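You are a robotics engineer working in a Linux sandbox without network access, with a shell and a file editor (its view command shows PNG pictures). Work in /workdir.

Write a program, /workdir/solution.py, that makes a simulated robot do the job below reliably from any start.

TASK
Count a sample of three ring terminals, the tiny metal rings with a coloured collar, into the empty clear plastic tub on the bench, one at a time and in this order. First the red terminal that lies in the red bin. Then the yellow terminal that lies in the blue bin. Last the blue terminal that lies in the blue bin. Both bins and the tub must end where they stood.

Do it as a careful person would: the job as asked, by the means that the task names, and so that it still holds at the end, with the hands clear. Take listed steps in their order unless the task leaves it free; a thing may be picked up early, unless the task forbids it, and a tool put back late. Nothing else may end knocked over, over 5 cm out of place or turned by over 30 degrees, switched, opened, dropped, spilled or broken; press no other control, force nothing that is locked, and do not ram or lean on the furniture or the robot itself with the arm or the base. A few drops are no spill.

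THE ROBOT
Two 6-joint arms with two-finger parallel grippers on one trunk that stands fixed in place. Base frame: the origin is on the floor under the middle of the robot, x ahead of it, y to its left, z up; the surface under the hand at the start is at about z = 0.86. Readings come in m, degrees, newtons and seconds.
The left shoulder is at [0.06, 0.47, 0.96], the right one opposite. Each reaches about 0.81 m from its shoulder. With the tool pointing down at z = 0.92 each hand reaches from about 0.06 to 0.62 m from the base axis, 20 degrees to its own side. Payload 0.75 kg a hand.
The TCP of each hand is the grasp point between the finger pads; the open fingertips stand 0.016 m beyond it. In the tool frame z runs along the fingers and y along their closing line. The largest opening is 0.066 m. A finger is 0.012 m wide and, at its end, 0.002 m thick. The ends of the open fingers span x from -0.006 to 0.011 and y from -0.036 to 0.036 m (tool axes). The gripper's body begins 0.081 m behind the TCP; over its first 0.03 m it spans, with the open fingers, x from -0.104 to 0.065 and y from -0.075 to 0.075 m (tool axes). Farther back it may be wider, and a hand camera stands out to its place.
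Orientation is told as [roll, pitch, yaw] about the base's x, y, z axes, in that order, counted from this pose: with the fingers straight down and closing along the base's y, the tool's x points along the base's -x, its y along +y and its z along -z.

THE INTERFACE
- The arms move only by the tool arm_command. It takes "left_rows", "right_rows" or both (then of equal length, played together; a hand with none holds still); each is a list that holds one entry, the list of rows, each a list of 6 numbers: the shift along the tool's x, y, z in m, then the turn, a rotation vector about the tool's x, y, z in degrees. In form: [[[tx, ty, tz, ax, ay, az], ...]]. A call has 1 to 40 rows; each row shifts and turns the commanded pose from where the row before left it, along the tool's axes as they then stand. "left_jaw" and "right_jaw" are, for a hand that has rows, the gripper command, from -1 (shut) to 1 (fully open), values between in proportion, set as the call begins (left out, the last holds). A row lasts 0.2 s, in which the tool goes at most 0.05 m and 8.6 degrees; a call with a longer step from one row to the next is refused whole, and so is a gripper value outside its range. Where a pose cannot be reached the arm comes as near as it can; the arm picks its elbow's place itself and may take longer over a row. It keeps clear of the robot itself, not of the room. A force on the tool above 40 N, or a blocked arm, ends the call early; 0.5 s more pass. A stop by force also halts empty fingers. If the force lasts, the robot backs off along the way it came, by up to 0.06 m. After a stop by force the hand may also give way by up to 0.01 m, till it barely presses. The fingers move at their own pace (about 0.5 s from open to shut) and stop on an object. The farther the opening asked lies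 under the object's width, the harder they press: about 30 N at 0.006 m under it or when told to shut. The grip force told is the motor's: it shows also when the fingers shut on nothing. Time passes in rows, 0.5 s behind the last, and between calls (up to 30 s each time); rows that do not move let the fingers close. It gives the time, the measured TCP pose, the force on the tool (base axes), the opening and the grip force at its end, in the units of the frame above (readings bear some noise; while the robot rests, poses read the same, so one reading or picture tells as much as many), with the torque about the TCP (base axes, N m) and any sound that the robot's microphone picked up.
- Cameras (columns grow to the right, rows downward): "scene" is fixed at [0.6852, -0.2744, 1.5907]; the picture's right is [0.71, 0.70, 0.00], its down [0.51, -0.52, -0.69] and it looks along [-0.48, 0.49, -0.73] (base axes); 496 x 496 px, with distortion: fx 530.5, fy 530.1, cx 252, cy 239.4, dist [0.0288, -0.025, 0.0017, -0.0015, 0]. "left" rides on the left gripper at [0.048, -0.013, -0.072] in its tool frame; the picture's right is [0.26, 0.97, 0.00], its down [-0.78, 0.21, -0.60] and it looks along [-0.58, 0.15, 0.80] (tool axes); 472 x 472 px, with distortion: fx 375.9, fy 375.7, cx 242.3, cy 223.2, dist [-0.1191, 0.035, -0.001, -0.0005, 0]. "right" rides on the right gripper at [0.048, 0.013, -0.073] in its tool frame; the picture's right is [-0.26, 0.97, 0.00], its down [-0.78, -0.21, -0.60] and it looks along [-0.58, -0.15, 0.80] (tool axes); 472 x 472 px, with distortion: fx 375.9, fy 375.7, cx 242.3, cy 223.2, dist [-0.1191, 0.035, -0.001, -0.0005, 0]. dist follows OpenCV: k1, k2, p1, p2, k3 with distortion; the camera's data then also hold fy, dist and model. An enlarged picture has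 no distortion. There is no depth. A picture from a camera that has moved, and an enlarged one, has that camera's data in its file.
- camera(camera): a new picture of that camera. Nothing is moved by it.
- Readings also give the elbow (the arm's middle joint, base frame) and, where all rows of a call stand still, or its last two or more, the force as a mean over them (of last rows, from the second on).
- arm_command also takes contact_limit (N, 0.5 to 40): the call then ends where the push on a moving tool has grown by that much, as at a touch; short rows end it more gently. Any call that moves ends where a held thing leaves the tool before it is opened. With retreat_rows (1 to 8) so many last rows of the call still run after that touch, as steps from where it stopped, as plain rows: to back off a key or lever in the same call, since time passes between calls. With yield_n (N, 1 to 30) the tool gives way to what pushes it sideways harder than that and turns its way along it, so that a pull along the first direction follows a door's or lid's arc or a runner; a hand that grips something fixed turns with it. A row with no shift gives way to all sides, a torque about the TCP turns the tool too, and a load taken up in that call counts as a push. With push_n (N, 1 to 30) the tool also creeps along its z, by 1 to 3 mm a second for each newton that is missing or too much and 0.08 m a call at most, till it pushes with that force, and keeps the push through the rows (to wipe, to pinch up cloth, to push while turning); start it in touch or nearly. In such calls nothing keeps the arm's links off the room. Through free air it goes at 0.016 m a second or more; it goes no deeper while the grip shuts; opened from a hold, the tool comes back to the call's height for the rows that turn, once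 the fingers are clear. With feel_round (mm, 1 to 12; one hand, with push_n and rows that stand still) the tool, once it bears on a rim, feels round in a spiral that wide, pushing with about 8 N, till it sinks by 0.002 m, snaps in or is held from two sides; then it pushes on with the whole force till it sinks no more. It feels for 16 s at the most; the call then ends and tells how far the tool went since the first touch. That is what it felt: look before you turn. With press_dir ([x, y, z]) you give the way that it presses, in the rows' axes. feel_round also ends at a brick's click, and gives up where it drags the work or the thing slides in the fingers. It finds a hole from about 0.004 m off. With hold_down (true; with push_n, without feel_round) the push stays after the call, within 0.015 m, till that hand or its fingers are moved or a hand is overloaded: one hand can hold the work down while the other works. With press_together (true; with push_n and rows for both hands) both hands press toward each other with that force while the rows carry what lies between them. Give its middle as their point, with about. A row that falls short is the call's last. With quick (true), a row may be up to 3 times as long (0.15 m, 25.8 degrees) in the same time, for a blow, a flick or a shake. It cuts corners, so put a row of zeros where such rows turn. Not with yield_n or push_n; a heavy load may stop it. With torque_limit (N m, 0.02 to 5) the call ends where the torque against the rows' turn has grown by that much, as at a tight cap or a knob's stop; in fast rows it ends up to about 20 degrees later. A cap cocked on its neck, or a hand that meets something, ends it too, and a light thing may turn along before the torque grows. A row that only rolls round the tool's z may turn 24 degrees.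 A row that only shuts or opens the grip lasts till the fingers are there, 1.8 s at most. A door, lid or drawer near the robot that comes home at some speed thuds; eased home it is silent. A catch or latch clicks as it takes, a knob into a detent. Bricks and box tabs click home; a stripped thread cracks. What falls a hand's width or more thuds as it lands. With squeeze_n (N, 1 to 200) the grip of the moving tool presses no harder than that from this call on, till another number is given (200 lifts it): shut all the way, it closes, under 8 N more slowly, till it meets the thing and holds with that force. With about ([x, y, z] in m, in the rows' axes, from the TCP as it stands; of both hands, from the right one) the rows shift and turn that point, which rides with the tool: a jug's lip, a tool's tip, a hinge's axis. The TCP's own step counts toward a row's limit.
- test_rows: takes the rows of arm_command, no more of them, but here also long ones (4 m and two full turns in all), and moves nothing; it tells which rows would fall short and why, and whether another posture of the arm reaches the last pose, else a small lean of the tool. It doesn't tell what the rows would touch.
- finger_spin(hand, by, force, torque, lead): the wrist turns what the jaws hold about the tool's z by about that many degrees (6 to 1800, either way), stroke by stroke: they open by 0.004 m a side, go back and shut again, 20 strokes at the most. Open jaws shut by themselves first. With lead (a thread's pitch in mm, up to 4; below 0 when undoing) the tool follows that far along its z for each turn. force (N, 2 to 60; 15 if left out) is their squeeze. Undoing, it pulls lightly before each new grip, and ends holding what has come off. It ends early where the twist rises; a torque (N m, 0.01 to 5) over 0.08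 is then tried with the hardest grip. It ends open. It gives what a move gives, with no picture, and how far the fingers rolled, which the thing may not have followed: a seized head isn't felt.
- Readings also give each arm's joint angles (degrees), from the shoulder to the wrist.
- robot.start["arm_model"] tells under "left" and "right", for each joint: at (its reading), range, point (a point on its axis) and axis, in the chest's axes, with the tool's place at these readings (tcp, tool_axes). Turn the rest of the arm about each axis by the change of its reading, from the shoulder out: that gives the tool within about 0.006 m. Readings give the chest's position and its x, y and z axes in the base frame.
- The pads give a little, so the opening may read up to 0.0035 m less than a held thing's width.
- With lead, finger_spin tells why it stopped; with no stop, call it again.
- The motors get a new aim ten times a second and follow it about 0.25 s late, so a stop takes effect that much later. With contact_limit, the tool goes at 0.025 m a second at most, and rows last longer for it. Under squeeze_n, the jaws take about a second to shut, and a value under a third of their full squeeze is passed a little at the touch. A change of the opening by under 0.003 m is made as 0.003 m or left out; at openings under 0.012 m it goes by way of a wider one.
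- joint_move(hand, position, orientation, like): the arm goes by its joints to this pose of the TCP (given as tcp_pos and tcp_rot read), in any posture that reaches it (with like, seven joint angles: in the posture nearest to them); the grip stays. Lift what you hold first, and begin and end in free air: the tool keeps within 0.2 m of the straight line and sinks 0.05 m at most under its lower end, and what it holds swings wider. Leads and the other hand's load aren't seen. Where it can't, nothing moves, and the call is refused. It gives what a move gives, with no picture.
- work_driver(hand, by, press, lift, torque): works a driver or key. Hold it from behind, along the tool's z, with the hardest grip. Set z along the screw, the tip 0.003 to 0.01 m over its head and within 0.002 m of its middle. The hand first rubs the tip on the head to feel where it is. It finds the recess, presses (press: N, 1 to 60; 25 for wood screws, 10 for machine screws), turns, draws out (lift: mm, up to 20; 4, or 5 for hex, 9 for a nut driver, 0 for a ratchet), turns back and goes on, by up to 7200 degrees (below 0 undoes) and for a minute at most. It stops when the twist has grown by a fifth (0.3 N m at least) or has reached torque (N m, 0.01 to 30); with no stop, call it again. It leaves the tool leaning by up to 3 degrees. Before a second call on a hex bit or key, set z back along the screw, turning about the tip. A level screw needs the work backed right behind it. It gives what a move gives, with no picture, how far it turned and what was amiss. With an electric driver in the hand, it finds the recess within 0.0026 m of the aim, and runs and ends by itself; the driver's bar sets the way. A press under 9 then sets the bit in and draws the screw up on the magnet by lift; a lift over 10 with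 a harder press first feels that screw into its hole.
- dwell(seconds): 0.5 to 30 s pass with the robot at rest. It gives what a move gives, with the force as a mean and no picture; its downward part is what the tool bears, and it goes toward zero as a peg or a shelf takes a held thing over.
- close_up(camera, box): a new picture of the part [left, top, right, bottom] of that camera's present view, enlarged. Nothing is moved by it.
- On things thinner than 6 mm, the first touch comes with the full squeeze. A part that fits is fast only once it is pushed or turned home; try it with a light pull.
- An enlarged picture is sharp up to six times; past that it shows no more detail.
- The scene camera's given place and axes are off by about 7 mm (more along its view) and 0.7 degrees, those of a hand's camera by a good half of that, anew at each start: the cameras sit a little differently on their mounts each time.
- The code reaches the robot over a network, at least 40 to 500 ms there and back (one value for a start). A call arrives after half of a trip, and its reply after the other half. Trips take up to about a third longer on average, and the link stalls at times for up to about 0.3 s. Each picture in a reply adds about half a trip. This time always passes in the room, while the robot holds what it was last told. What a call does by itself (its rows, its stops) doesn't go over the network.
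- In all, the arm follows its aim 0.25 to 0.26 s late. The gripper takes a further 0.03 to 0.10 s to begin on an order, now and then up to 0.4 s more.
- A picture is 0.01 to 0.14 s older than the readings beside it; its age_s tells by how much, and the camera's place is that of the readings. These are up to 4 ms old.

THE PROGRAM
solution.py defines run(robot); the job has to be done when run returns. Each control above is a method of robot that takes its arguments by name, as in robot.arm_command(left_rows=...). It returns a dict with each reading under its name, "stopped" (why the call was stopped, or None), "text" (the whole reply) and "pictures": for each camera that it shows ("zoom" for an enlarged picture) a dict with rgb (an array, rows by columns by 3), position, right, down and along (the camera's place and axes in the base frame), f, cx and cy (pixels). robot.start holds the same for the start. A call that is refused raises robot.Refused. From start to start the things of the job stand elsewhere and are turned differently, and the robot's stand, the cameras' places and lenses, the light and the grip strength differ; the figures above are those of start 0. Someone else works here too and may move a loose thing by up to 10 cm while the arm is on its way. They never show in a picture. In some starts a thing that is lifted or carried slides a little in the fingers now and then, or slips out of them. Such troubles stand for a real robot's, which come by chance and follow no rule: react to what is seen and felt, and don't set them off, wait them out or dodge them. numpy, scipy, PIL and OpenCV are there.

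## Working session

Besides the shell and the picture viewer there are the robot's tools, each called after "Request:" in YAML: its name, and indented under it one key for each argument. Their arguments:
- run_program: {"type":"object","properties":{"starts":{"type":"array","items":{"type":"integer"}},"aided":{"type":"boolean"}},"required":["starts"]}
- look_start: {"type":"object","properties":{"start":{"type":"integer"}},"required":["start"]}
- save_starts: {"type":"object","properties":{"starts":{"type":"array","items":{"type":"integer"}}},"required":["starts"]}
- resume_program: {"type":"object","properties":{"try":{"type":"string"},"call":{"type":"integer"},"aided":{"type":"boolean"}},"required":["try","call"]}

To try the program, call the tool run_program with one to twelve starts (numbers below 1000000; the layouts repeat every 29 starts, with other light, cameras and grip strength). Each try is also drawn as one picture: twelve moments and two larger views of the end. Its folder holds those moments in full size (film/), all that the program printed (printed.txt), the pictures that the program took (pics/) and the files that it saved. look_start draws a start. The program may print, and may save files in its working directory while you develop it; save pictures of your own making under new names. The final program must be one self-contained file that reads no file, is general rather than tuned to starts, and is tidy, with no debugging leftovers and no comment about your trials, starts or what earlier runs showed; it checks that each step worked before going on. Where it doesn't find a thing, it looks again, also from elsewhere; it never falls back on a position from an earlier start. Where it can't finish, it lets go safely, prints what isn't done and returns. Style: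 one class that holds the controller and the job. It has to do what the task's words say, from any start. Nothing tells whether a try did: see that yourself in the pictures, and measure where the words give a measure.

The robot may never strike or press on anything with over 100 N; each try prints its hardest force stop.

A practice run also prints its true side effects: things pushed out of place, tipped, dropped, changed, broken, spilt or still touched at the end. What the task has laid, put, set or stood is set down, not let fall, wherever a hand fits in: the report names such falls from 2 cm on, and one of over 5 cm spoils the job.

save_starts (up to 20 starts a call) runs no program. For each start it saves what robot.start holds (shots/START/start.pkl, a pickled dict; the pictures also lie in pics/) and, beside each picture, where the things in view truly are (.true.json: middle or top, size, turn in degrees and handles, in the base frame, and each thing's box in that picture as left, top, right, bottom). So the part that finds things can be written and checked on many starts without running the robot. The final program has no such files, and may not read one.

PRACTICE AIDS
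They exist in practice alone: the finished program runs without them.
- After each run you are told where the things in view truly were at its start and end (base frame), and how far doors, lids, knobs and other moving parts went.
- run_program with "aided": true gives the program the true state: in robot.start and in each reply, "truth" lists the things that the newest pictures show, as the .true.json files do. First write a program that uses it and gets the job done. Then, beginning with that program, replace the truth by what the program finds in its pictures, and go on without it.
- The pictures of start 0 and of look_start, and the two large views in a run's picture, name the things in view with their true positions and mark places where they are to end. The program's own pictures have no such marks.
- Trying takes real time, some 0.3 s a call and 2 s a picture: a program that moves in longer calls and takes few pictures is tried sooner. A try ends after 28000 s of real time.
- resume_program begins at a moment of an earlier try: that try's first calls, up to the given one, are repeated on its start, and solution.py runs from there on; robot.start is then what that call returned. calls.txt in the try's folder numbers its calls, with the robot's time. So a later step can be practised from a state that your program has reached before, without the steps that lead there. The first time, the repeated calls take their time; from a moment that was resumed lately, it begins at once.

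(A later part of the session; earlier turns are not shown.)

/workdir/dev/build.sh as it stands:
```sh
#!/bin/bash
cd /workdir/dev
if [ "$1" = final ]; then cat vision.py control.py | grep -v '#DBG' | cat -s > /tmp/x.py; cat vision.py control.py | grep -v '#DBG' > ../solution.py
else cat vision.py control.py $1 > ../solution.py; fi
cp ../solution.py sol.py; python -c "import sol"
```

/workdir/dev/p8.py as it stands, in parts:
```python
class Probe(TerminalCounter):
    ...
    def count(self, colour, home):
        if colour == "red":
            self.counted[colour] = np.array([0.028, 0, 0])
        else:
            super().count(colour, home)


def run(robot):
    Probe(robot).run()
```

```bash
cd /workdir/dev; cat control.py
```

```text
# ---------------------------------------------------------------------------------- room for the hand
# A pose is [x, y, z, yaw, lean about x, lean about y] of the middle between the fingertips.

SHAPES = {"blue bin": BINS["blue"], "red bin": BINS["red"], "tub": TUB}
BIN_WALLS = SimpleNamespace(floor=np.array([85, 67]) * MM, rim=np.array([86, 71]) * MM, outer=np.array([97, 77]) * MM,
                            offset=-2.5 * MM, corner=3 * MM, height=90 * MM, front=52 * MM)
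TUB_WALLS = SimpleNamespace(floor=np.array([67, 31.5]) * MM, rim=np.array([75.5, 39.5]) * MM,
                            outer=np.array([81, 45]) * MM, offset=0, corner=19 * MM, height=61 * MM, front=61 * MM)
WALLS = {"red bin": BIN_WALLS, "blue bin": BIN_WALLS, "tub": TUB_WALLS}
BIN_CORNERS = np.array(list(itertools.product((-94, 94), (-74, 74), (0, 90)))) * MM
TERMINAL_CORNERS = np.array([[-8, -3, 0], [-8, 3, 0], [23, -5, 0], [23, 5, 0]]) * MM
WRIST, REACH = 0.216, 0.58                  # the wrist lies so far behind the tips, and at most so far from the shoulder
LEANS = np.array([[0, 0]] + [size * DEG * heading(way * DEG)[:2]
                             for size in range(3, 40, 3) for way in range(0, 360, 15)])


def tool_axes(pose):
    return turn([*pose[4:], 0]) @ turn(pose[3] * UP) @ TOOL_DOWN


def backed_off(pose, distance):
    return np.r_[pose[:3] - distance * tool_axes(pose)[:, 2], pose[3:]]


def finger_points(opening, side):
    """The corners of one finger's sections, tool frame."""
    return np.array([[[x, side * (opening / 2 + y), z] for x in (x0, x1) for y in (y0, y1)]
                     for z, x0, x1, y0, y1 in FINGER])


def hand_points(hand, opening):
    """Points along the hand's lower edges and its camera's line of sight, from the tips in tool axes."""
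    points = []
    for side in (1, -1):
        sections = finger_points(opening, side)[:, 1::2]
        points += [np.linspace(a, b, 3, endpoint=False).reshape(-1, 3) for a, b in zip(sections, sections[1:])]
    camera = -13 * hand.side
    for x0, x1, y0, y1, z in np.array([[-19, 19, -76, 76, -75], [43, 65, camera - 12, camera + 12, -70],
                                       [-106, -35, -26, 26, -99]]) * MM:
        points += [np.linspace([x, y0, z], [x, y1, z], int((y1 - y0) / 0.02) + 2) for x in (x0, x1)]
        points.append(np.array([[x, y, z - back] for x in (x0, x1) for y in (y0, y1) for back in (0.015, 0.03, 0.05)]))
    points.append(np.linspace(TIP, np.array([48, camera, -72]) * MM, 8))
    return np.concatenate(points) - TIP


def overhang(name, thing, points, inside):
    """How far points lie outside a container's inner face, or, where inside is false, its outer face."""
    walls, local = WALLS[name], to_local(thing, points)
    level = np.clip(local[..., 2:] / walls.height, 0, 1)
    half = walls.floor + level * (walls.rim - walls.floor) if inside else walls.outer
    beyond = np.abs(local[..., :2] - [walls.offset, 0]) - half + walls.corner
    return np.linalg.norm(np.maximum(beyond, 0), axis=-1) + np.minimum(beyond.max(-1), 0) - walls.corner


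def clearance(name, thing, points, inside):
    """The least gap between a container's walls and each set of points that works inside or outside it.

    Heights are surer than sideways places, so a gap over the rim counts for more.
    """
    walls, local = WALLS[name], to_local(thing, points)
    low = (local[..., 0] < -0.07) & (np.abs(local[..., 1]) < 0.055)
    above = local[..., 2] - np.where(low, walls.front, walls.height)
    return np.maximum(2.5 * above, overhang(name, thing, points, inside) * (-1 if inside else 1)).min(-1)


def stretch(hand, tips, axes):
    return np.linalg.norm(tips - WRIST * axes[:, 2] @ hand.twist - hand.shoulder, axis=-1)


def roll(hand, pose):
    """The turn of the wrist's last joint that a pose asks for."""
    return wrap(pose[3] - np.arctan2(*(pose[:2] - hand.shoulder[:2])[::-1]))


def aim(hand, target, sight=np.zeros(3)):
    """The pose in which target's point lies at sight from the tips, leaning outward as far as reach demands."""
    outward = np.cross(unit((target[:3] - hand.shoulder) * [1, 1, 0]), UP)[:2]
    for extra in np.arange(0, 45) * DEG:
        pose = np.r_[target[:4], target[4:] + extra * outward]
        pose[:3] -= tool_axes(pose) @ sight
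        if stretch(hand, pose[:3], tool_axes(pose)) < REACH:
            break
    return pose


# ---------------------------------------------------------------------------------- the job

JOB = (("red", "red bin"), ("yellow", "blue bin"), ("blue", "blue bin"))
CARRY_Z = BENCH_Z + 0.125
SQUEEZE = 7                                 # newtons
PLAY = 7 * MM                               # by which the fingers open to let go

OPEN_SIGHT = np.array([-0.07, 0, 0.19])     # where the camera sees best with open fingers, from the tips
SHUT_SIGHT = np.array([-0.025, 0, 0.135])   # and with shut ones
BENCH_SPOTS = [np.array([x, y, BENCH_Z]) for x in (0.26, 0.42) for y in np.arange(-0.36, 0.5, 0.14)]

# Ways to grip a collar: the hand's turn from the terminal's heading, the collar's width that way, the opening,
# the places for the tips in the terminal's frame (the best first), and the cost of choosing it.
ACROSS = np.array([[2.5, 0, 0], [5, 0, 0], [0, 0, 0], [-3, 0, 0]]) * MM
ALONG = np.array([[0, 0, 0], [0, 2, 0], [0, -2, 0]]) * MM
Grip = namedtuple("Grip", "turn width opening spots cost")
GRIPS = (Grip(0, 6.2 * MM, 18 * MM, ACROSS, 0), Grip(0, 6.2 * MM, 13 * MM, ACROSS, 4),
         Grip(90 * DEG, 15.7 * MM, 27 * MM, ALONG, 4), Grip(90 * DEG, 15.7 * MM, 22 * MM, ALONG, 8))


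class TerminalCounter:
    """Moves the arms, looks through the cameras and counts the terminals into the tub."""

    def __init__(self, robot):
        self.robot, self.state = robot, robot.start
        self.hands = [SimpleNamespace(
            name=name, side=side, shoulder=np.array(robot.start["chest position"]) + [0.06, 0.47 * side, 0],
            twist=np.eye(3), mount=SimpleNamespace(shift=np.zeros(3), skew=np.eye(3), quality=0),
            parked=False, source=None)
            for name, side in (("left", 1), ("right", -1))]
        self.things = {}                    # the bins and the tub, as last seen
        self.counted = {}                   # the terminals in the tub, by colour, in the tub's frame
        self.misses = []                    # poses at which a grasp came to nothing
        self.dump, self.truths, self.logfile = [], [], open('log.txt', 'w')  #DBG

    def log(self, *words, end="\n"):  #DBG
        print("%.0f" % self.state["t"], *(np.round(w, 1) if isinstance(w, (float, np.ndarray, np.floating)) else w for w in words), end=end, file=self.logfile, flush=True)  #DBG

    # ------------------------------------------------------------------------------ moving

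    def read_axes(self, hand):
        return Rotation.from_euler("xyz", self.state[hand.name + "_tcp_rot"], degrees=True).as_matrix() @ TOOL_DOWN

    def pose(self, hand):
        """The hand's pose as read, with its axes put right by the twist that its camera has shown."""
        read = self.read_axes(hand)
        axes = hand.twist @ read
        sine = np.cross(-UP, axes[:, 2])
        lean = unit(sine) * np.arctan2(np.linalg.norm(sine), -axes[2, 2])
        level = turn(-lean) @ axes @ TOOL_DOWN
        return np.r_[self.state[hand.name + "_tcp_pos"] + read @ TIP, np.arctan2(level[1, 0], level[0, 0]), lean[:2]]

    def opening(self, hand):
        return self.state[hand.name + "_gripper_width"]

    def holding(self, hand):
        return 3 * MM < self.opening(hand) < 20 * MM and self.state[hand.name + "_finger_force"] > SQUEEZE / 2

    def send(self, hand, rows, opening=None):
        orders = {hand.name + "_rows": [np.asarray(rows, float).tolist()]}
        if opening is not None:
            orders[hand.name + "_jaw"] = 2 * opening / FULL_OPENING - 1
        self.state, hand.parked = self.robot.arm_command(squeeze_n=SQUEEZE, **orders), False
        if self.state["stopped"] or "reach" in self.state["text"]: self.log("STOP", self.state["stopped"], "" if self.state["stopped"] else self.state["text"][:150].replace("\n", " "))  #DBG
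        return not self.state["stopped"]

    def grip(self, hand, opening):
        self.send(hand, np.zeros((3, 6)), opening)

    def nudge(self, hand, shift):
        self.send(hand, [[*shift @ self.read_axes(hand), 0, 0, 0]])

    def move(self, hand, goal):
        """Moves by the difference between goal and the pose as read; false if the move was cut short."""
        start = self.pose(hand)
        way = goal - start
        way[3] = wrap(way[3])
        way[3] += 2 * np.pi * round((roll(hand, goal) - roll(hand, start) - way[3]) / (2 * np.pi))
        count = int(max(np.linalg.norm(way[:3]) / 0.025, np.linalg.norm(way[3:]) / (6 * DEG))) + 1
        poses = start + np.linspace(0, 1, count + 1)[:, None] * way
        axes = [hand.twist.T @ tool_axes(pose) for pose in poses]
        centres = [pose[:3] - frame @ TIP for pose, frame in zip(poses, axes)]
        rows = [np.r_[(centres[k + 1] - centres[k]) @ axes[k],
                      Rotation.from_matrix(axes[k].T @ axes[k + 1]).as_rotvec(degrees=True)] for k in range(count)]
        return all(self.send(hand, rows[k:k + 40]) for k in range(0, count, 40))

    def reach(self, hand, goal, tolerance, sinking=False):
        """Moves again and again, as friction holds the arm back, till it is within tolerance of goal.

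        A sinking hand never turns back up, since the arm would then lose its next steps down in the friction.
        """
        goal = aim(hand, goal)
        for _ in range(4):
            pose = self.pose(hand)
            goal[2] = min(goal[2], pose[2]) if sinking else goal[2]
            if np.linalg.norm((goal - pose)[:3]) < tolerance and np.linalg.norm(wrap(goal - pose)[3:]) < 3 * DEG:
                break
            if not self.move(hand, goal):
                return False
        return True

    def rise(self, hand):
        """Draws the hand back along its fingers to carrying height, at first in short steps that keep the line."""
        pose = self.pose(hand)
        for _ in range(8):
            if self.pose(hand)[2] < BENCH_Z + 0.03:
                self.move(hand, backed_off(pose, self.pose(hand)[2] - pose[2]) + np.r_[8 * MM * UP, 0, 0, 0])
        height = CARRY_Z - pose[2]
        return height < 0.012 or self.reach(hand, backed_off(pose, height / -tool_axes(pose)[2, 2]), 0.012)

    def travel(self, hand, goal):
        """Goes over the rims of the bins to a pose at carrying height or above."""
        return self.rise(hand) and self.reach(hand, np.r_[goal[:2], max(goal[2], CARRY_Z), goal[3:]], 0.012)

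    def park(self, hand):
        if not hand.parked:
            self.travel(hand, np.r_[hand.shoulder[:2] + [0.19, 0.04 * hand.side], BENCH_Z + 0.21, 0, 0, 0])
            hand.parked = True

    def lower(self, hand, goal):
        """Creeps down to goal; true if the tips have come to bear on something before it."""
        held_back, friction = 0, max(self.state[hand.name + "_force"][2], 5)
        for _ in range(30):
            miss = goal - self.pose(hand)[:3]
            if miss[2] > -0.5 * MM:
                break
            step = np.clip(miss * [0.5, 0.5, 1] if held_back < MM else miss * UP, -2 * MM, 2 * MM)
            self.nudge(hand, step)
            held_back = max(held_back + miss[2] - step[2] + self.pose(hand)[2] - goal[2], 0)
            print("(%.1f %.1f %.0f)" % ((self.pose(hand)[2] - goal[2]) / MM, held_back / MM, self.state[hand.name + "_force"][2]), end="", file=self.logfile)  #DBG
            if held_back > 0.022 or (held_back > 2 * MM and self.state[hand.name + "_force"][2] > friction + 4):
                return True
        return False

    # ------------------------------------------------------------------------------ looking

    def hand_view(self, hand, picture):
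        """A view from a hand's camera, with its mount and the hand's twist put right and the fingers masked."""
        view, read, centre = make_view(picture), self.read_axes(hand), np.array(self.state[hand.name + "_tcp_pos"])
        if hand.mount.quality < 0.5 and self.opening(hand) > 0.9 * FULL_OPENING and "dist" in picture:
            own = SimpleNamespace(**{**vars(view), "origin": (view.origin - centre) @ read, "axes": read.T @ view.axes})
            hand.mount = max(hand.mount, fit_mount(own, self.opening(hand)), key=lambda mount: mount.quality)
            self.log("mount", hand.name, hand.mount.shift / MM, hand.mount.quality * 100)  #DBG
        view.origin, view.axes = view.origin + read @ hand.mount.shift, read @ hand.mount.skew @ read.T @ view.axes
        for side in (1, -1):
            blank(view, centre + finger_points(self.opening(hand), side).reshape(-1, 3) @ read.T)
        view.pivot = centre + read @ TIP
        tilt_view(view, hand.twist)
        self.dump.append((self.state["t"], hand.name, dict(vars(view), rgb=picture["rgb"], free=view.free.astype(np.uint8)), self.pose(hand), {k: dict(vars(v)) for k, v in self.things.items()}))  #DBG
        self.truths.append(getattr(self, 'truth', None))  #DBG
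        return view

    def look(self, hand):
        reply = self.robot.camera(camera=hand.name)
        self.truth = reply.get("truth")  #DBG
        return self.hand_view(hand, reply["pictures"][hand.name])

    def look_at(self, spot, hand=None, yaw=0):
        """Looks down on a spot of the bench with a hand, by default the nearer one; an empty hand opens for it."""
        hand = hand or min(self.hands, key=lambda each: np.linalg.norm(each.shoulder - spot))
        for other in self.hands:
            if other is not hand:
                self.park(other)
        sight = SHUT_SIGHT if self.holding(hand) else OPEN_SIGHT
        self.travel(hand, aim(hand, np.r_[min(spot[0], self.limit() - 0.05), spot[1], BENCH_Z, yaw, 0, 0], sight))
        if not self.holding(hand) and self.opening(hand) < 0.9 * FULL_OPENING:
            self.grip(hand, FULL_OPENING)
        return hand, self.look(hand)

    def locate(self, hand, view, name, span=0.11, tilt_spread=3 * DEG):
        """Finds a container anew in a hand's view, and with it how the hand is truly turned."""
        known = self.things[name]
        fits = detect(view, SHAPES[name], np.r_[known.place[:2], BENCH_Z], span, 6, 4 * MM, tilt_spread)
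        if not fits or fits[0].score < 10:
            self.log("not located", name, [round(f.score) for f in fits])  #DBG
            return False
        found = fits[0]
        drift = wrap(found.yaw - known.yaw, np.pi)
        moved = abs(drift) > 10 * DEG or np.linalg.norm(found.place - known.place) > 0.04
        swing = turn((0 if moved else -drift) * UP)
        hand.twist = swing @ turn(found.tilt) @ hand.twist
        tilt_view(view, swing @ turn(found.tilt))
        self.things[name] = SimpleNamespace(place=view.pivot + swing @ (found.place - view.pivot),
                                            yaw=known.yaw + (drift if moved else 0), seer=hand)
        self.log("locate", name, hand.name[0], self.things[name].place / MM, "moved", (self.things[name].place - known.place) / MM, "drift", drift / DEG, "twist", Rotation.from_matrix(hand.twist).as_rotvec(degrees=True), "s", round(found.score), found.seen)  #DBG
        if np.linalg.norm(found.tilt) > 3 * DEG and tilt_spread > 2 * DEG:
            self.locate(hand, view, name, 0.03, 2 * DEG)
        return True

    def survey(self, names):
        """Finds containers: where the scene camera suggests or anywhere on the bench, till a hand's camera agrees."""
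        for hand in self.hands:
            self.park(hand)
        view = make_view(self.robot.camera(camera="scene")["pictures"]["scene"])
        for name in names:
            fits = detect(view, SHAPES[name], [self.limit() - 0.2, 0.05, BENCH_Z], [0.15, 0.48], 6, 0.012, 0.7 * DEG)
            guesses = [(at_height(view, as_seen(view, each, np.zeros(3)), BENCH_Z), each.yaw) for each in fits[:2]]
            for place, yaw in guesses + [(spot, 0) for spot in BENCH_SPOTS]:
                self.log("scene", name, place / MM, yaw / DEG, [round(f.score) for f in fits])  #DBG
                self.things[name] = SimpleNamespace(place=place, yaw=yaw, seer=None)
                if self.locate(*self.look_at(place), name):
                    break
            else:
                raise RuntimeError(f"found no {name}")
            blank(view, to_world(self.things[name], BIN_CORNERS))

    def limit(self):
        """How far ahead the work area ends: other things stand behind the bins."""
        return max((thing.place[0] for name, thing in self.things.items() if name != "tub"), default=0.45) + 0.11

    def scan(self, hand, view, spot):
        """The terminals about a spot. A container on the spot is located anew, and bins beside it are masked."""
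        for name, thing in self.things.items():
            if np.linalg.norm((thing.place - spot)[:2]) < 0.06:
                self.locate(hand, view, name)
            elif name != "tub":
                blank(view, to_world(thing, BIN_CORNERS))
        found = find_terminals(view, np.r_[spot[:2], BENCH_Z + FLOOR], 0.11, 10)
        for each in found:
            name = self.container_of(each.place)
            each.place = at_height(view, each.place, self.things[name].place[2] + FLOOR if name else BENCH_Z)
        self.log("scan", hand.name[0], spot[:2] / MM, *("%s %s %.0f r%.0f q%.0f%s" % (t.colour, np.round(t.place / MM), t.yaw / DEG, t.shape.rolled / DEG, t.quality * 100, "" if t.clear else "?") for t in found[:3]))  #DBG
        return [each for each in found if each.place[0] < self.limit()]

    def find(self, colour, near, hand=None, yaw=0):
        """Looks for a terminal at near, then ever farther off; gives it with the hand that saw it.

        In a bin of its own colour a terminal may be faint, so second looks accept a faint one that is untried.
        """
        within = self.container_of(near)
        near = self.things[within].place if within else near
        spots = [thing.place + [shift, 0, 0] for thing in self.things.values() for shift in (0, 0.05)] + BENCH_SPOTS
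        spots.sort(key=lambda spot: np.linalg.norm(spot - near) - 0.1 * (self.container_of(spot) is not None))
        looks = [(near, hand, yaw, False), (near + [0.03, 0, 0], None, 0, False), (near, None, -60 * DEG, True)]
        looks += [(spot, None, side * DEG, side > 0) for side in (0, 60) for spot in spots]
        for spot, hand, yaw, second in looks:
            hand, view = self.look_at(spot, hand, yaw)
            for each in self.scan(hand, view, spot):
                tries = 4 if each.clear else second and self.container_of(each.place) == colour + " bin"
                if each.colour == colour and len(self.tried(each)) < tries:
                    return hand, each
        raise RuntimeError(f"found no {colour} terminal that can be taken")

    def tried(self, terminal):
        """The hand's yaws in the grasps that have failed at this place."""
        return [pose[3] for pose in self.misses if np.linalg.norm((pose[:3] - terminal.place)[:2]) < 12 * MM]

    def container_of(self, place):
        return next((name for name, thing in self.things.items() if overhang(name, thing, place, True) < MM), None)

    # ------------------------------------------------------------------------------ planning

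    def plan(self, hand, spots, yaws, opening, load, cost):
        """The best pose that puts the lowest point of the hand and its load at one of the spots."""
        best = SimpleNamespace(score=-np.inf, gap=-np.inf, pose=np.r_[spots[0], yaws[0], 0, 0])
        points, within = np.r_[hand_points(hand, opening), load], self.container_of(spots.mean(0))
        for lean, yaw in itertools.product(LEANS, yaws):
            pose = np.r_[spots.mean(0), yaw, lean]
            axes = tool_axes(pose)
            turned = points @ axes.T
            tips = spots + COLLAR * UP - (COLLAR + turned[:, 2].min()) * axes[:, 2] / axes[2, 2]
            score = -cost(yaw, axes) - 0.12 * np.linalg.norm(lean) / DEG - 0.5 * abs(roll(hand, pose))
            hopeful = (stretch(hand, tips, axes) < REACH) & (score + 10 > best.score)
            if abs(roll(hand, pose)) > 155 * DEG or not hopeful.any():
                continue
            tips = tips[hopeful]
            gaps = np.min([clearance(name, thing, tips[:, None] + turned, name == within)
                           - 8 * MM * (thing.seer is not hand and name != within)
                           for name, thing in self.things.items()], 0)
            score = score[hopeful] + np.minimum(gaps / MM, 10) + 2 * np.minimum(gaps / MM - 4, 0)
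            k = score.argmax()
            if score[k] > best.score:
                best = SimpleNamespace(score=score[k], gap=gaps[k], pose=np.r_[tips[k], yaw, lean])
        return best

    def plan_grasp(self, hand, terminal):
        """How to grip a collar: square to it, with both tips as low as the walls allow, and not as failed before."""
        def plan_with(grip):
            def cost(yaw, axes):
                raised = abs(axes[2, 1]) * (grip.opening / 2 + FINGER[0, 4]) / MM
                return (grip.cost + 0.5 * np.linalg.norm(grip.spots - grip.spots[0], axis=1) / MM
                        + raised + 1.5 * raised ** 2 + 0.2 * abs(wrap(yaw - terminal.yaw - grip.turn, np.pi)) / DEG
                        + 5 * sum(abs(wrap(yaw - other)) < 45 * DEG for other in tried))

            yaws = terminal.yaw + grip.turn + np.add.outer([0, 180], [0, -10, 10, -20, 20]).ravel() * DEG
            plan = self.plan(hand, to_world(terminal, grip.spots), yaws, grip.opening, np.empty((0, 3)), cost)
            return SimpleNamespace(grip=grip, **vars(plan))

        tried = self.tried(terminal)
        usable = [grip for grip in GRIPS if not (grip.turn and terminal.shape.rolled)]
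        return max(map(plan_with, usable), key=lambda plan: plan.score)

    def plan_release(self, hand, load):
        """Where to set the load down: low in the tub, clear of its walls and of what lies in it already."""
        tub = self.things["tub"]
        spots = np.array(list(itertools.product(range(-42, 43, 14), range(-21, 22, 3), (2, 7, 12)))) * MM
        crowding = sum(np.maximum(26 - np.abs(spots[:, 0] - other[0]) / MM, 0) for other in self.counted.values())
        world = to_world(tub, spots + FLOOR * UP)
        distance = np.linalg.norm(world - hand.shoulder, axis=1)
        cost = 0.3 * crowding + 40 * (distance - distance.min()) + 0.25 * spots[:, 2] / MM
        return self.plan(hand, world, tub.yaw + np.array([90, -90]) * DEG, self.opening(hand) + PLAY, load,
                         lambda yaw, axes: cost)

    # ------------------------------------------------------------------------------ steps

    def pick(self, hand, terminal, plan):
        """Goes down on a terminal by sight and grips its collar; gives its corners in the hand, or None."""
        pose = plan.pose
        self.log("grasp", to_local(self.things[self.container_of(terminal.place) or "tub"], pose[:3]) / MM, wrap(pose[3] - terminal.yaw) / DEG, pose[3:] / DEG, "gap", plan.gap / MM, "open", plan.grip.opening / MM, "score", plan.score)  #DBG
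        if plan.gap < -4 * MM or not self.travel(hand, backed_off(pose, 0.125)):
            return None
        self.grip(hand, plan.grip.opening)
        for distance in np.array([110, 55, 20]) * MM:
            if not self.reach(hand, backed_off(pose, distance), 1.5 * MM + 0.08 * distance, sinking=True):
                return None
            view = self.look(hand)
            seen = next((each for each in find_terminals(view, terminal.place, 6 * MM + 0.15 * distance, 3)
                         if each.colour == terminal.colour and abs(wrap(each.yaw - terminal.yaw, np.pi)) < 20 * DEG), None)
            if not seen:
                self.log("lost sight at", distance / MM)  #DBG
                return None
            trust = 3 * MM * (distance < 0.05)       # only a close look tells the height
            seen.place = at_height(view, seen.place, np.clip(seen.place[2], terminal.place[2] - trust, terminal.place[2] + trust))
            self.log("  h", (self.pose(hand)[2] - pose[2]) / MM, "shift", (seen.place - terminal.place) / MM, wrap(seen.yaw - terminal.yaw) / DEG, "r", seen.shape.rolled / DEG, "q", round(seen.quality * 100), seen.seen)  #DBG
            pose, terminal = pose + np.r_[seen.place - terminal.place, wrap(seen.yaw - terminal.yaw, np.pi), 0, 0], seen
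        self.move(hand, backed_off(pose, 6 * MM))
        # Level tips are eased off the floor, or they would drag the bin; a low tip keeps pressing, so the hand sinks.
        if self.lower(hand, pose[:3] - 6 * MM * UP) and abs(tool_axes(pose)[2, 1]) < np.sin(7 * DEG):
            self.nudge(hand, 8 * MM * UP)
        self.log("  at", (self.pose(hand) - pose)[:3] / MM, wrap(self.pose(hand) - pose)[3:] / DEG, end="")  #DBG
        self.grip(hand, 0)
        self.log("  grip", self.opening(hand) / MM)  #DBG
        if not self.holding(hand) or abs(self.opening(hand) - plan.grip.width) > 1.5 * MM:
            self.grip(hand, plan.grip.opening)
            return None
        hand.source = self.pose(hand)
        return (to_world(terminal, TERMINAL_CORNERS) - pose[:3]) @ tool_axes(hand.source)

    def set_down(self, hand, pose):
        """Lowers what the hand holds to a pose and lets go; false if the way down was cut short."""
        if not all(self.reach(hand, backed_off(pose, distance), 3 * MM, sinking=True) for distance in (0.045, 0.012)):
            return False
        if self.lower(hand, pose[:3]):
            self.nudge(hand, 8 * MM * UP)
        self.log("  at", (self.pose(hand) - pose)[:3] / MM, wrap(self.pose(hand) - pose)[3:] / DEG)  #DBG
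        self.grip(hand, self.opening(hand) + PLAY)
        return True

    def put(self, hand, load):
        """Carries what the hand holds into the tub and sets it down; false if it is lost on the way."""
        for attempt in range(4):
            if not self.holding(hand):
                return False
            _, view = self.look_at(self.things["tub"].place, hand, self.plan_release(hand, load).pose[3])
            if not self.holding(hand):
                return False
            if not self.locate(hand, view, "tub"):
                self.survey(["tub"])
                continue
            plan, before = self.plan_release(hand, load), self.things["tub"].place
            self.log("release", to_local(self.things["tub"], plan.pose[:3]) / MM, plan.pose[3:] / DEG, "gap", plan.gap / MM)  #DBG
            if not (plan.gap > -4 * MM and self.travel(hand, backed_off(plan.pose, 0.125))
                    and self.reach(hand, backed_off(plan.pose, 0.085), 6 * MM, sinking=True)):
                continue
            if not self.locate(hand, self.look(hand), "tub", 0.012, 1.5 * DEG) and attempt == 0:
                continue
            if self.set_down(hand, plan.pose + np.r_[self.things["tub"].place - before, 0, 0, 0]):
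                return True
        raise RuntimeError("found no way into the tub")

    def prepare_stray(self, terminal):
        """For a terminal on the bench: the hand that gets at it best, after it has seen the containers nearby."""
        hand = max(self.hands, key=lambda each: self.plan_grasp(each, terminal).score)
        for thing in list(self.things.values()):
            if thing.seer is not hand and np.linalg.norm(thing.place - terminal.place) < 0.2:
                self.scan(*self.look_at(thing.place, hand), thing.place)
        return hand

    def count(self, colour, home):
        """Brings one terminal from its bin into the tub, till it is seen lying there."""
        near, hand, yaw = self.things[home].place, None, 0
        for _ in range(12):
            hand, terminal = self.find(colour, near, hand, yaw)
            if not self.container_of(terminal.place):
                hand, terminal = self.find(colour, terminal.place, self.prepare_stray(terminal))
            within = self.container_of(terminal.place)
            if within == "tub":
                self.counted[colour] = to_local(self.things["tub"], terminal.place)
                return
            plan = self.plan_grasp(hand, terminal)
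            load = self.pick(hand, terminal, plan)
            if load is None:
                self.misses.append(plan.pose)
                near, yaw = terminal.place, 0
            elif self.put(hand, load):
                near, yaw = self.things["tub"].place, self.pose(hand)[3]
            else:
                near, yaw = np.r_[self.pose(hand)[:2], BENCH_Z], 0
        raise RuntimeError(f"could not bring the {colour} terminal into the tub")

    def run(self):
        try:
            self.survey(SHAPES)
            for colour, home in JOB:
                self.count(colour, home)
        except (RuntimeError, self.robot.Refused) as trouble:
            left = ", ".join(colour for colour, _ in JOB if colour not in self.counted)
            print(f"Not done: {trouble}. Terminals not in the tub: {left}.")
        else:
            print("The red, the yellow and the blue terminal are in the tub.")
        for hand in self.hands:
            if self.holding(hand) and self.travel(hand, backed_off(hand.source, 0.125)):
                self.set_down(hand, hand.source)
            self.park(hand)
        import pickle; pickle.dump(self.dump, open("dump.pkl", "wb")); pickle.dump(self.truths, open("truths.pkl", "wb"))  #DBG


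def run(robot):
    TerminalCounter(robot).run()
```

```bash
cd /workdir/dev; cat t_sc3.py; cat dv.py; cat lg.sh; ls ../runs | tail -30; ./lg.sh 018_start16 '^$' 220 | head -70
```

```text
from t_scene import *
from dv import loaddump
S=list(scenes())
H=[(r,d) for r in('010_start0','010_start1','011_start0','014_start1') for d in loaddump(r) if np.linalg.norm((d.things['tub'].place-d.pose[:3])[:2])<0.1 and d.pose[2]>0.97 and d.things['tub'].__dict__.get('seer',1) is not None][::2]
def test(shape,label):
    out=[]
    for s,p,t,T in S:
        v=make_view(p); B=[np.r_[b['centre'][:2],BENCH_Z] for b in T if ' bin' in b['name']]
        for b in B: blank(v,b+BIN_CORNERS)
        F=detect(v,shape,[B[0][0]-0.04,0.05,BENCH_Z],[0.12,0.4],6,0.012,0.7*DEG)
        ok=[np.linalg.norm(at_height(v,as_seen(v,f,np.zeros(3)),BENCH_Z)[:2]-t['centre'][:2])<0.035 and abs(wrap(f.yaw-t['yaw']*DEG,np.pi))<4*DEG for f in F]
        g=max([f.score for f,o in zip(F,ok) if o],default=-20); b=max([f.score for f,o in zip(F,ok) if not o],default=-20)
        out.append((g-b,s,g,b))
    out.sort(key=lambda o:o[0]); print(label,' '.join('%s:%.0f/%.0f'%o[1:] for o in out[:8]),'| median',np.median([o[0] for o in out]).round(1),flush=True)
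    o=[]
    for r,d in H:
        F=detect(d.v,shape,np.r_[d.things['tub'].place[:2],BENCH_Z],0.11,6,0.004,3*DEG)
        alt=[f.score for f in F if np.linalg.norm(f.place-F[0].place)>0.006 or abs(wrap(f.yaw-F[0].yaw,np.pi))>3*DEG]
        o.append('%.0f/%.0f'%(F[0].score,max(alt,default=0)))
    print('   hand',*o,flush=True)
V=lambda **k:SimpleNamespace(**{**vars(TUB),'accept':0,**k})
def mk(w,cap): return lambda b,m,a:m-np.maximum(b,a)+w*np.abs(a-b)*np.exp(-np.abs(a-b)/cap)
opts={'base':V(),'f12':V(faint=0.012),'m.4/.2':V(contrast=mk(.4,.2)),'m.7/.15':V(contrast=mk(.7,.15)),'m.4/.2f15':V(contrast=mk(.4,.2),faint=0.015),'p4':V(probe=4*MM,faint=0.015)}
for k in sys.argv[1:]: test(opts[k],k)
import sys,pickle
from sol import *
np.set_printoptions(precision=1,suppress=True,linewidth=200)
def loaddump(run):
    out=[]
    for t,h,v,pose,things in pickle.load(open(f'/workdir/runs/{run}/dump.pkl','rb')):
        v=SimpleNamespace(**v); v.raw=v.rgb; v.rgb=cv2.GaussianBlur(v.rgb.astype(np.float32),(0,0),0.7); v.free=v.free.astype(np.float32)
        out.append(SimpleNamespace(t=t,h=h,v=v,pose=pose,things={k:SimpleNamespace(**x) for k,x in things.items()}))
    return out
def draw(v,shape,place,yaw,tilt=(0,0,0),col=(0,255,0),img=None,sc=1):
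    if img is None: img=cv2.resize(v.raw,None,fx=sc,fy=sc,interpolation=cv2.INTER_CUBIC)
    o=shape.outline((v.origin-place)@turn(yaw*UP))@turn(yaw*UP).T+place
    for a,b in project(v,(o-v.pivot)@turn(tilt)+v.pivot):
        f=lambda p:tuple(int(round(x*16)) for x in (p+.5)*sc-.5)
        cv2.line(img,f(a),f(a+(b-a)*.6),col,1,cv2.LINE_AA,4)
    return img
def save(ims,cols=4,n='/workdir/m.png'):
    h=max(i.shape[0] for i in ims); w=max(i.shape[1] for i in ims)
    ims=[cv2.copyMakeBorder(i,0,h-i.shape[0],0,w-i.shape[1],0) for i in ims]
    while len(ims)%cols: ims.append(ims[0]*0)
    cv2.imwrite(n,np.vstack([np.hstack(ims[i:i+cols]) for i in range(0,len(ims),cols)])[...,::-1])
if __name__=='__main__':
    ims=[]
    for a in sys.argv[1:]:
        run,ts=a.split(':'); L=loaddump(run)
        for t in ts.split(','):
            d=min(L,key=lambda d:abs(d.t-float(t))); img=d.v.raw.copy()
            if 'tub' in d.things and np.linalg.norm((d.things['tub'].place-d.pose[:3])[:2])<0.15: draw(d.v,TUB,d.things['tub'].place,d.things['tub'].yaw,img=img)
            cv2.putText(img,'%s %.0f'%(run,d.t),(5,465),0,0.5,(255,255,0)); ims.append(img)
    save(ims)
#!/bin/bash
# compact log: lg.sh run [pattern to drop]
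sed -E 's/\([-0-9. ]+\)//g; s/ +/ /g; s/\[ /[/g' /workdir/runs/$1*/log.txt | grep -vE "${2:- h |locate|scene|mount}" | cut -c1-${3:-150}
002_start0
003_start1
003_start2
003_start3
003_start4
003_start5
003_start6
003_start7
003_start8
004_start2
005_start0
006_start6
007_start1
008_start1
009_start1
010_start0
010_start1
011_start0
012_start0
013_start1
014_start1
015_start2
018_start15
018_start16
018_start2
7 scene blue bin [425.7 -174.7 860. ] -0.6 [24, 24, 24, 18]
11 mount right [-1.2 2.3 2.1] 50.6
11 locate blue bin r [420.2 -173.6 861. ] moved [-5.5 1.2 1. ] drift -0.3 twist [1.6 2.5 0.3] s 30 54
11 scene red bin [427. 261.7 860. ] -0.5 [31, 31, 30, 30, 17, 16]
18 mount left [-3.2 6.6 -0.8] 59.7
18 locate red bin l [418.9 271.9 859.4] moved [-8.1 10.3 -0.6] drift 6.5 twist [-1.1 -0.3 -6.5] s 28 46
18 scene tub [377.8 61. 860. ] 173.8 [10]
22 locate tub l [374.5 72.8 859.7] moved [-3.3 11.8 -0.3] drift -0.6 twist [-0.6 -1. -5.9] s 39 88
24 locate red bin l [418.9 273.6 860.6] moved [-0. 1.7 1.2] drift 0.4 twist [-0.8 -0.7 -6.3] s 33 54
24 scan l [418.9 271.9] red [412. 273. 865.] 2 r0 q53 red [332. 344. 860.] -86 r0 q36? red [337. 378. 860.] -94 r-138 q32?
24 grasp [-4.8 -0.4 4. ] 0.0 [2. 0. 0.] gap 12.5 open 18.0 score 9.7
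36 h 115.4 shift [-1.6 0.4 0. ] -2.6 r 0.0 q 58 48
38 h 54.6 shift [0.2 -0.3 0. ] -0.0 r 0.0 q 64 48
40 h 19.6 shift [0.5 0.1 0.2] 0.1 r 0.0 q 69 48
46 at [-1.5 0.8 -0.6] [-0.3 0.4 0.1]48 grip 5.9
58 locate tub l [371.9 68.2 857.6] moved [-2.6 -4.6 -2.1] drift -1.2 twist [-3.7 0.6 -5.1] s 19 45
58 locate tub l [371.4 68.2 857.6] moved [-0.4 -0. 0. ] drift 0.0 twist [-3.7 0.8 -5.1] s 19 45
58 release [28. -3. 6.1] [263.8 0. 0. ] gap 10.5
61 not located tub [7, 5, 2]
64 locate tub l [369.9 63.6 858.5] moved [-1.5 -4.6 0.9] drift 0.3 twist [-7.2 2.3 -5.4] s 15 48
64 locate tub l [369.7 63.5 858.4] moved [-0.3 -0.1 -0.1] drift 0.0 twist [-7.2 2.4 -5.4] s 16 49
64 release [28. -3. 6.1] [263.8 0. 0. ] gap 10.5
67 not located tub [7, 6, 1, 1]
76 at [-0.4 1.5 0.9] [0.2 0.5 -0.2]
87 locate tub l [366.4 60.9 853.1] moved [-3.2 -2.6 -5.3] drift 1.6 twist [-2.4 -0.4 -7.1] s 18 80
87 locate tub l [362.6 69.3 856.3] moved [-3.8 8.4 3.2] drift 0.4 twist [-0.8 0.3 -7.5] s 26 80
87 scan l [369.7 63.5] red [336. 67. 860.] -100 r0 q43
98 locate blue bin r [420.8 -173. 860.2] moved [0.6 0.6 -0.8] drift 0.1 twist [1.7 3. 0.2] s 29 52
98 scan r [420.2 -173.6] yellow [413. -194. 864.] -1 r0 q60 blue [413. -153. 864.] -2 r0 q41? blue [333. -213. 864.] 86 r0 q34?
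98 grasp [-5.4 -20.7 4. ] 0.0 [-1.1 0. 0. ] gap 12.5 open 18.0 score 9.7
109 h 108.9 shift [-0.2 0.8 0. ] 0.8 r 0.0 q 58 48
111 h 59.7 shift [-0. 1.6 0. ] 0.3 r 0.0 q 61 46
113 h 20.9 shift [0.8 0.5 -0.8] -0.2 r 0.0 q 62 44
118 at [0.1 0.1 0.7] [0.4 0.2 0.1]120 grip 6.3
132 locate tub r [362.1 68.7 858.5] moved [-0.5 -0.5 2.2] drift 0.2 twist [3. 2.8 0.1] s 23 70
132 release [0.3 -2.9 20.1] [83.8 6.2 -23.2] gap 8.7
135 locate tub r [360.9 69.1 861.9] moved [-1.3 0.3 3.5] drift 1.3 twist [1. 2.6 -1.2] s 20 51
145 at [0.3 1.6 0.3] [0.2 0.1 0.2]
156 locate tub r [359. 69.9 866.6] moved [-1.9 0.8 4.6] drift -2.2 twist [4.4 3.2 1. ] s 11 81
156 locate tub r [358.1 70.6 867.6] moved [-0.9 0.7 1. ] drift -0.5 twist [4.6 3.1 1.5] s 11 81
156 scan r [360.9 69.1] red [335. 72. 872.] -99 r0 q56 yellow [361. 82. 872.] 84 r0 q38
163 locate blue bin r [420.7 -173. 860.9] moved [-0.1 -0. 0.7] drift 0.9 twist [1.8 2.9 0.6] s 29 51
163 scan r [420.8 -173. ] blue [413. -155. 865.] 3 r0 q51 blue [332. -219. 865.] -86 r0 q29? blue [332. -200. 865.] 85 r0 q31?
163 grasp [-5.1 18.4 4. ] 0.0 [2.7 0. 0. ] gap 12.5 open 18.0 score 9.7
176 h 109.5 shift [-1.8 3.1 0. ] -2.9 r 0.0 q 57 48
178 h 59.7 shift [0.7 0.8 0. ] 0.2 r 0.0 q 56 47
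180 h 21.5 shift [0.7 0.4 -1.6] 0.7 r 0.0 q 63 48
186 at [-0. 0.7 0.8] [-0. 0.3 0. ]188 grip 5.9
200 locate tub r [361.9 70. 859.3] moved [3.8 -0.5 -8.3] drift 0.5 twist [3.9 2.8 0.1] s 20 69
200 release [-27.7 -5.8 20. ] [83.8 12. -20.8] gap 6.5
203 locate tub r [361.2 70.8 858.3] moved [-0.7 0.7 -1. ] drift 0.5 twist [1.4 3.6 -0.4] s 12 38
208 at [-0.3 -0.9 -0.1] [0.2 -0.1 0.4]
219 locate tub r [358.1 70.4 867. ] moved [-3.1 -0.4 8.7] drift -1.9 twist [4.5 3.1 1.6] s 12 79
219 locate tub r [358.8 69.9 866.9] moved [0.7 -0.5 -0.1] drift 1.0 twist [4.7 3.4 0.7] s 13 80
219 scan r [361.2 70.8] red [336. 73. 871.] -100 r0 q56 blue [389. 75. 871.] 80 r0 q46 yellow [361. 82. 871.] 82 r0 q41
```

```bash
cd /workdir/dev; python dv.py 018_start16:22,58,61,64,87,132,156,219
```

```text
(no output)
```

View /workdir/m.png

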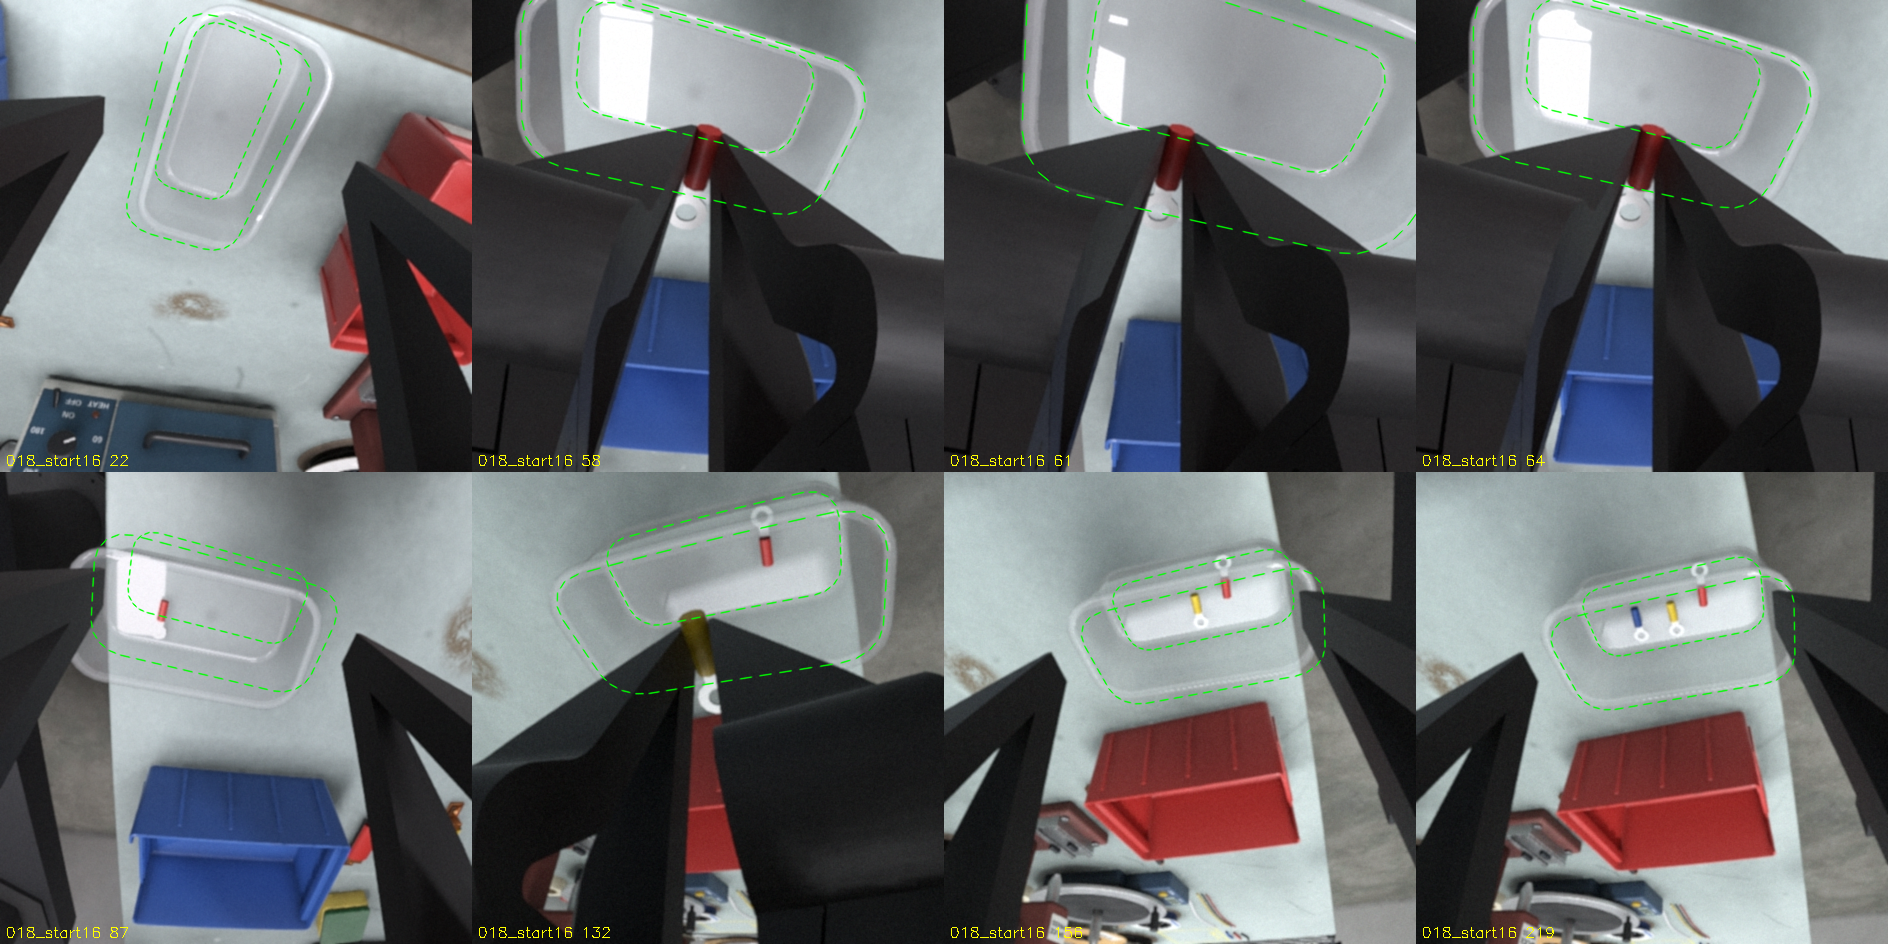

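```bash
cd /workdir/dev; cat p8.py; sed -n 1,200p ../runs/018_start16/calls.txt | cut -c1-200 | sed -n 50,95p; grep -n "" ../runs/018_start16/log.txt | sed -n 20,30p | cut -c1-400
```

```text
class Probe(TerminalCounter):
    watch = False
    def send(self, hand, rows, opening=None):
        r = super().send(hand, rows, opening)
        if self.watch and self.pose(hand)[2] < 0.99:
            T = self.robot.camera(camera=hand.name)["truth"]
            T = sum(T.values(), []) if isinstance(T, dict) else T
            t = [t for t in T if "tub" in t["name"]]
            if t:
                c = np.array(t[0]["centre"]) * 1e3
                self.c0 = getattr(self, "c0", c)
                print("\n  tip", np.round(to_local(self.things["tub"], self.pose(hand)[:3]) * 1e3), "F", np.round(self.state[hand.name + "_force"]), "tub", np.round(c - self.c0, 1), end="")
        return r
    def put(self, hand, load):
        self.watch = True
        r = super().put(hand, load)
        self.rise(hand)
        raise RuntimeError("probe")
    def count(self, colour, home):
        if colour == "red":
            self.counted[colour] = np.array([0.028, 0, 0])
        else:
            super().count(colour, home)


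def run(robot):
    Probe(robot).run()
50 71.2 s arm_command
51 72.0 s arm_command
52 72.8 s arm_command
53 73.7 s arm_command
54 74.5 s arm_command
55 75.3 s arm_command
56 76.2 s arm_command
57 77.6 s arm_command
58 78.4 s arm_command
59 79.2 s arm_command
60 80.2 s arm_command
61 81.0 s arm_command
62 81.8 s arm_command
63 82.6 s arm_command
64 84.1 s arm_command
65 85.5 s arm_command
66 87.1 s arm_command
67 87.2 s camera
68 94.6 s arm_command
69 98.0 s arm_command
70 98.2 s camera
71 104.1 s arm_command
72 108.1 s arm_command
73 108.9 s arm_command
74 109.0 s camera
75 111.0 s arm_command
76 111.1 s camera
77 112.8 s arm_command
78 112.9 s camera
79 114.3 s arm_command
80 115.2 s arm_command
81 116.0 s arm_command
82 116.8 s arm_command
83 117.7 s arm_command
84 118.5 s arm_command
85 120.5 s arm_command
86 121.8 s arm_command
87 122.7 s arm_command
88 123.6 s arm_command
89 124.4 s arm_command
90 125.2 s arm_command
91 126.0 s arm_command
92 127.5 s arm_command
93 131.1 s arm_command
94 131.9 s arm_command
95 132.1 s camera
20:64 locate tub l [369.9  63.6 858.5] moved [-1.5 -4.6  0.9] drift 0.3 twist [-7.2  2.3 -5.4] s 15 48
21:64 locate tub l [369.7  63.5 858.4] moved [-0.3 -0.1 -0.1] drift 0.0 twist [-7.2  2.4 -5.4] s 16 49
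22:64 release [28.  -3.   6.1] [263.8   0.    0. ] gap 10.5
23:67 not located tub [7, 6, 1, 1]
24:(9.0 0.0 5)(8.2 1.2 7)(5.9 0.9 6)(4.3 1.3 7)(2.5 1.5 8)(1.7 2.7 7)(0.6 3.3 10)76   at [-0.4  1.5  0.9] [ 0.2  0.5 -0.2]
25:87 locate tub l [366.4  60.9 853.1] moved [-3.2 -2.6 -5.3] drift 1.6 twist [-2.4 -0.4 -7.1] s 18 80
26:87 locate tub l [362.6  69.3 856.3] moved [-3.8  8.4  3.2] drift 0.4 twist [-0.8  0.3 -7.5] s 26 80
27:87 scan l [369.7  63.5] red [336.  67. 860.] -100 r0 q43
28:98 locate blue bin r [ 420.8 -173.   860.2] moved [ 0.6  0.6 -0.8] drift 0.1 twist [1.7 3.  0.2] s 29 52
29:98 scan r [ 420.2 -173.6] yellow [ 413. -194.  864.] -1 r0 q60 blue [ 413. -153.  864.] -2 r0 q41? blue [ 333. -213.  864.] 86 r0 q34?
30:98 grasp [ -5.4 -20.7   4. ] 0.0 [-1.1  0.   0. ] gap 12.5 open 18.0 score 9.7
```

```bash
cd /workdir/dev; python - <<'E'
s=open('p8.py').read()
s=s[:s.index("    def count(self")]+"\n\ndef run(robot):\n    Probe(robot).run()\n"
open('p8.py','w').write(s)
E
./build.sh p8.py
```

```text
(no output)
```

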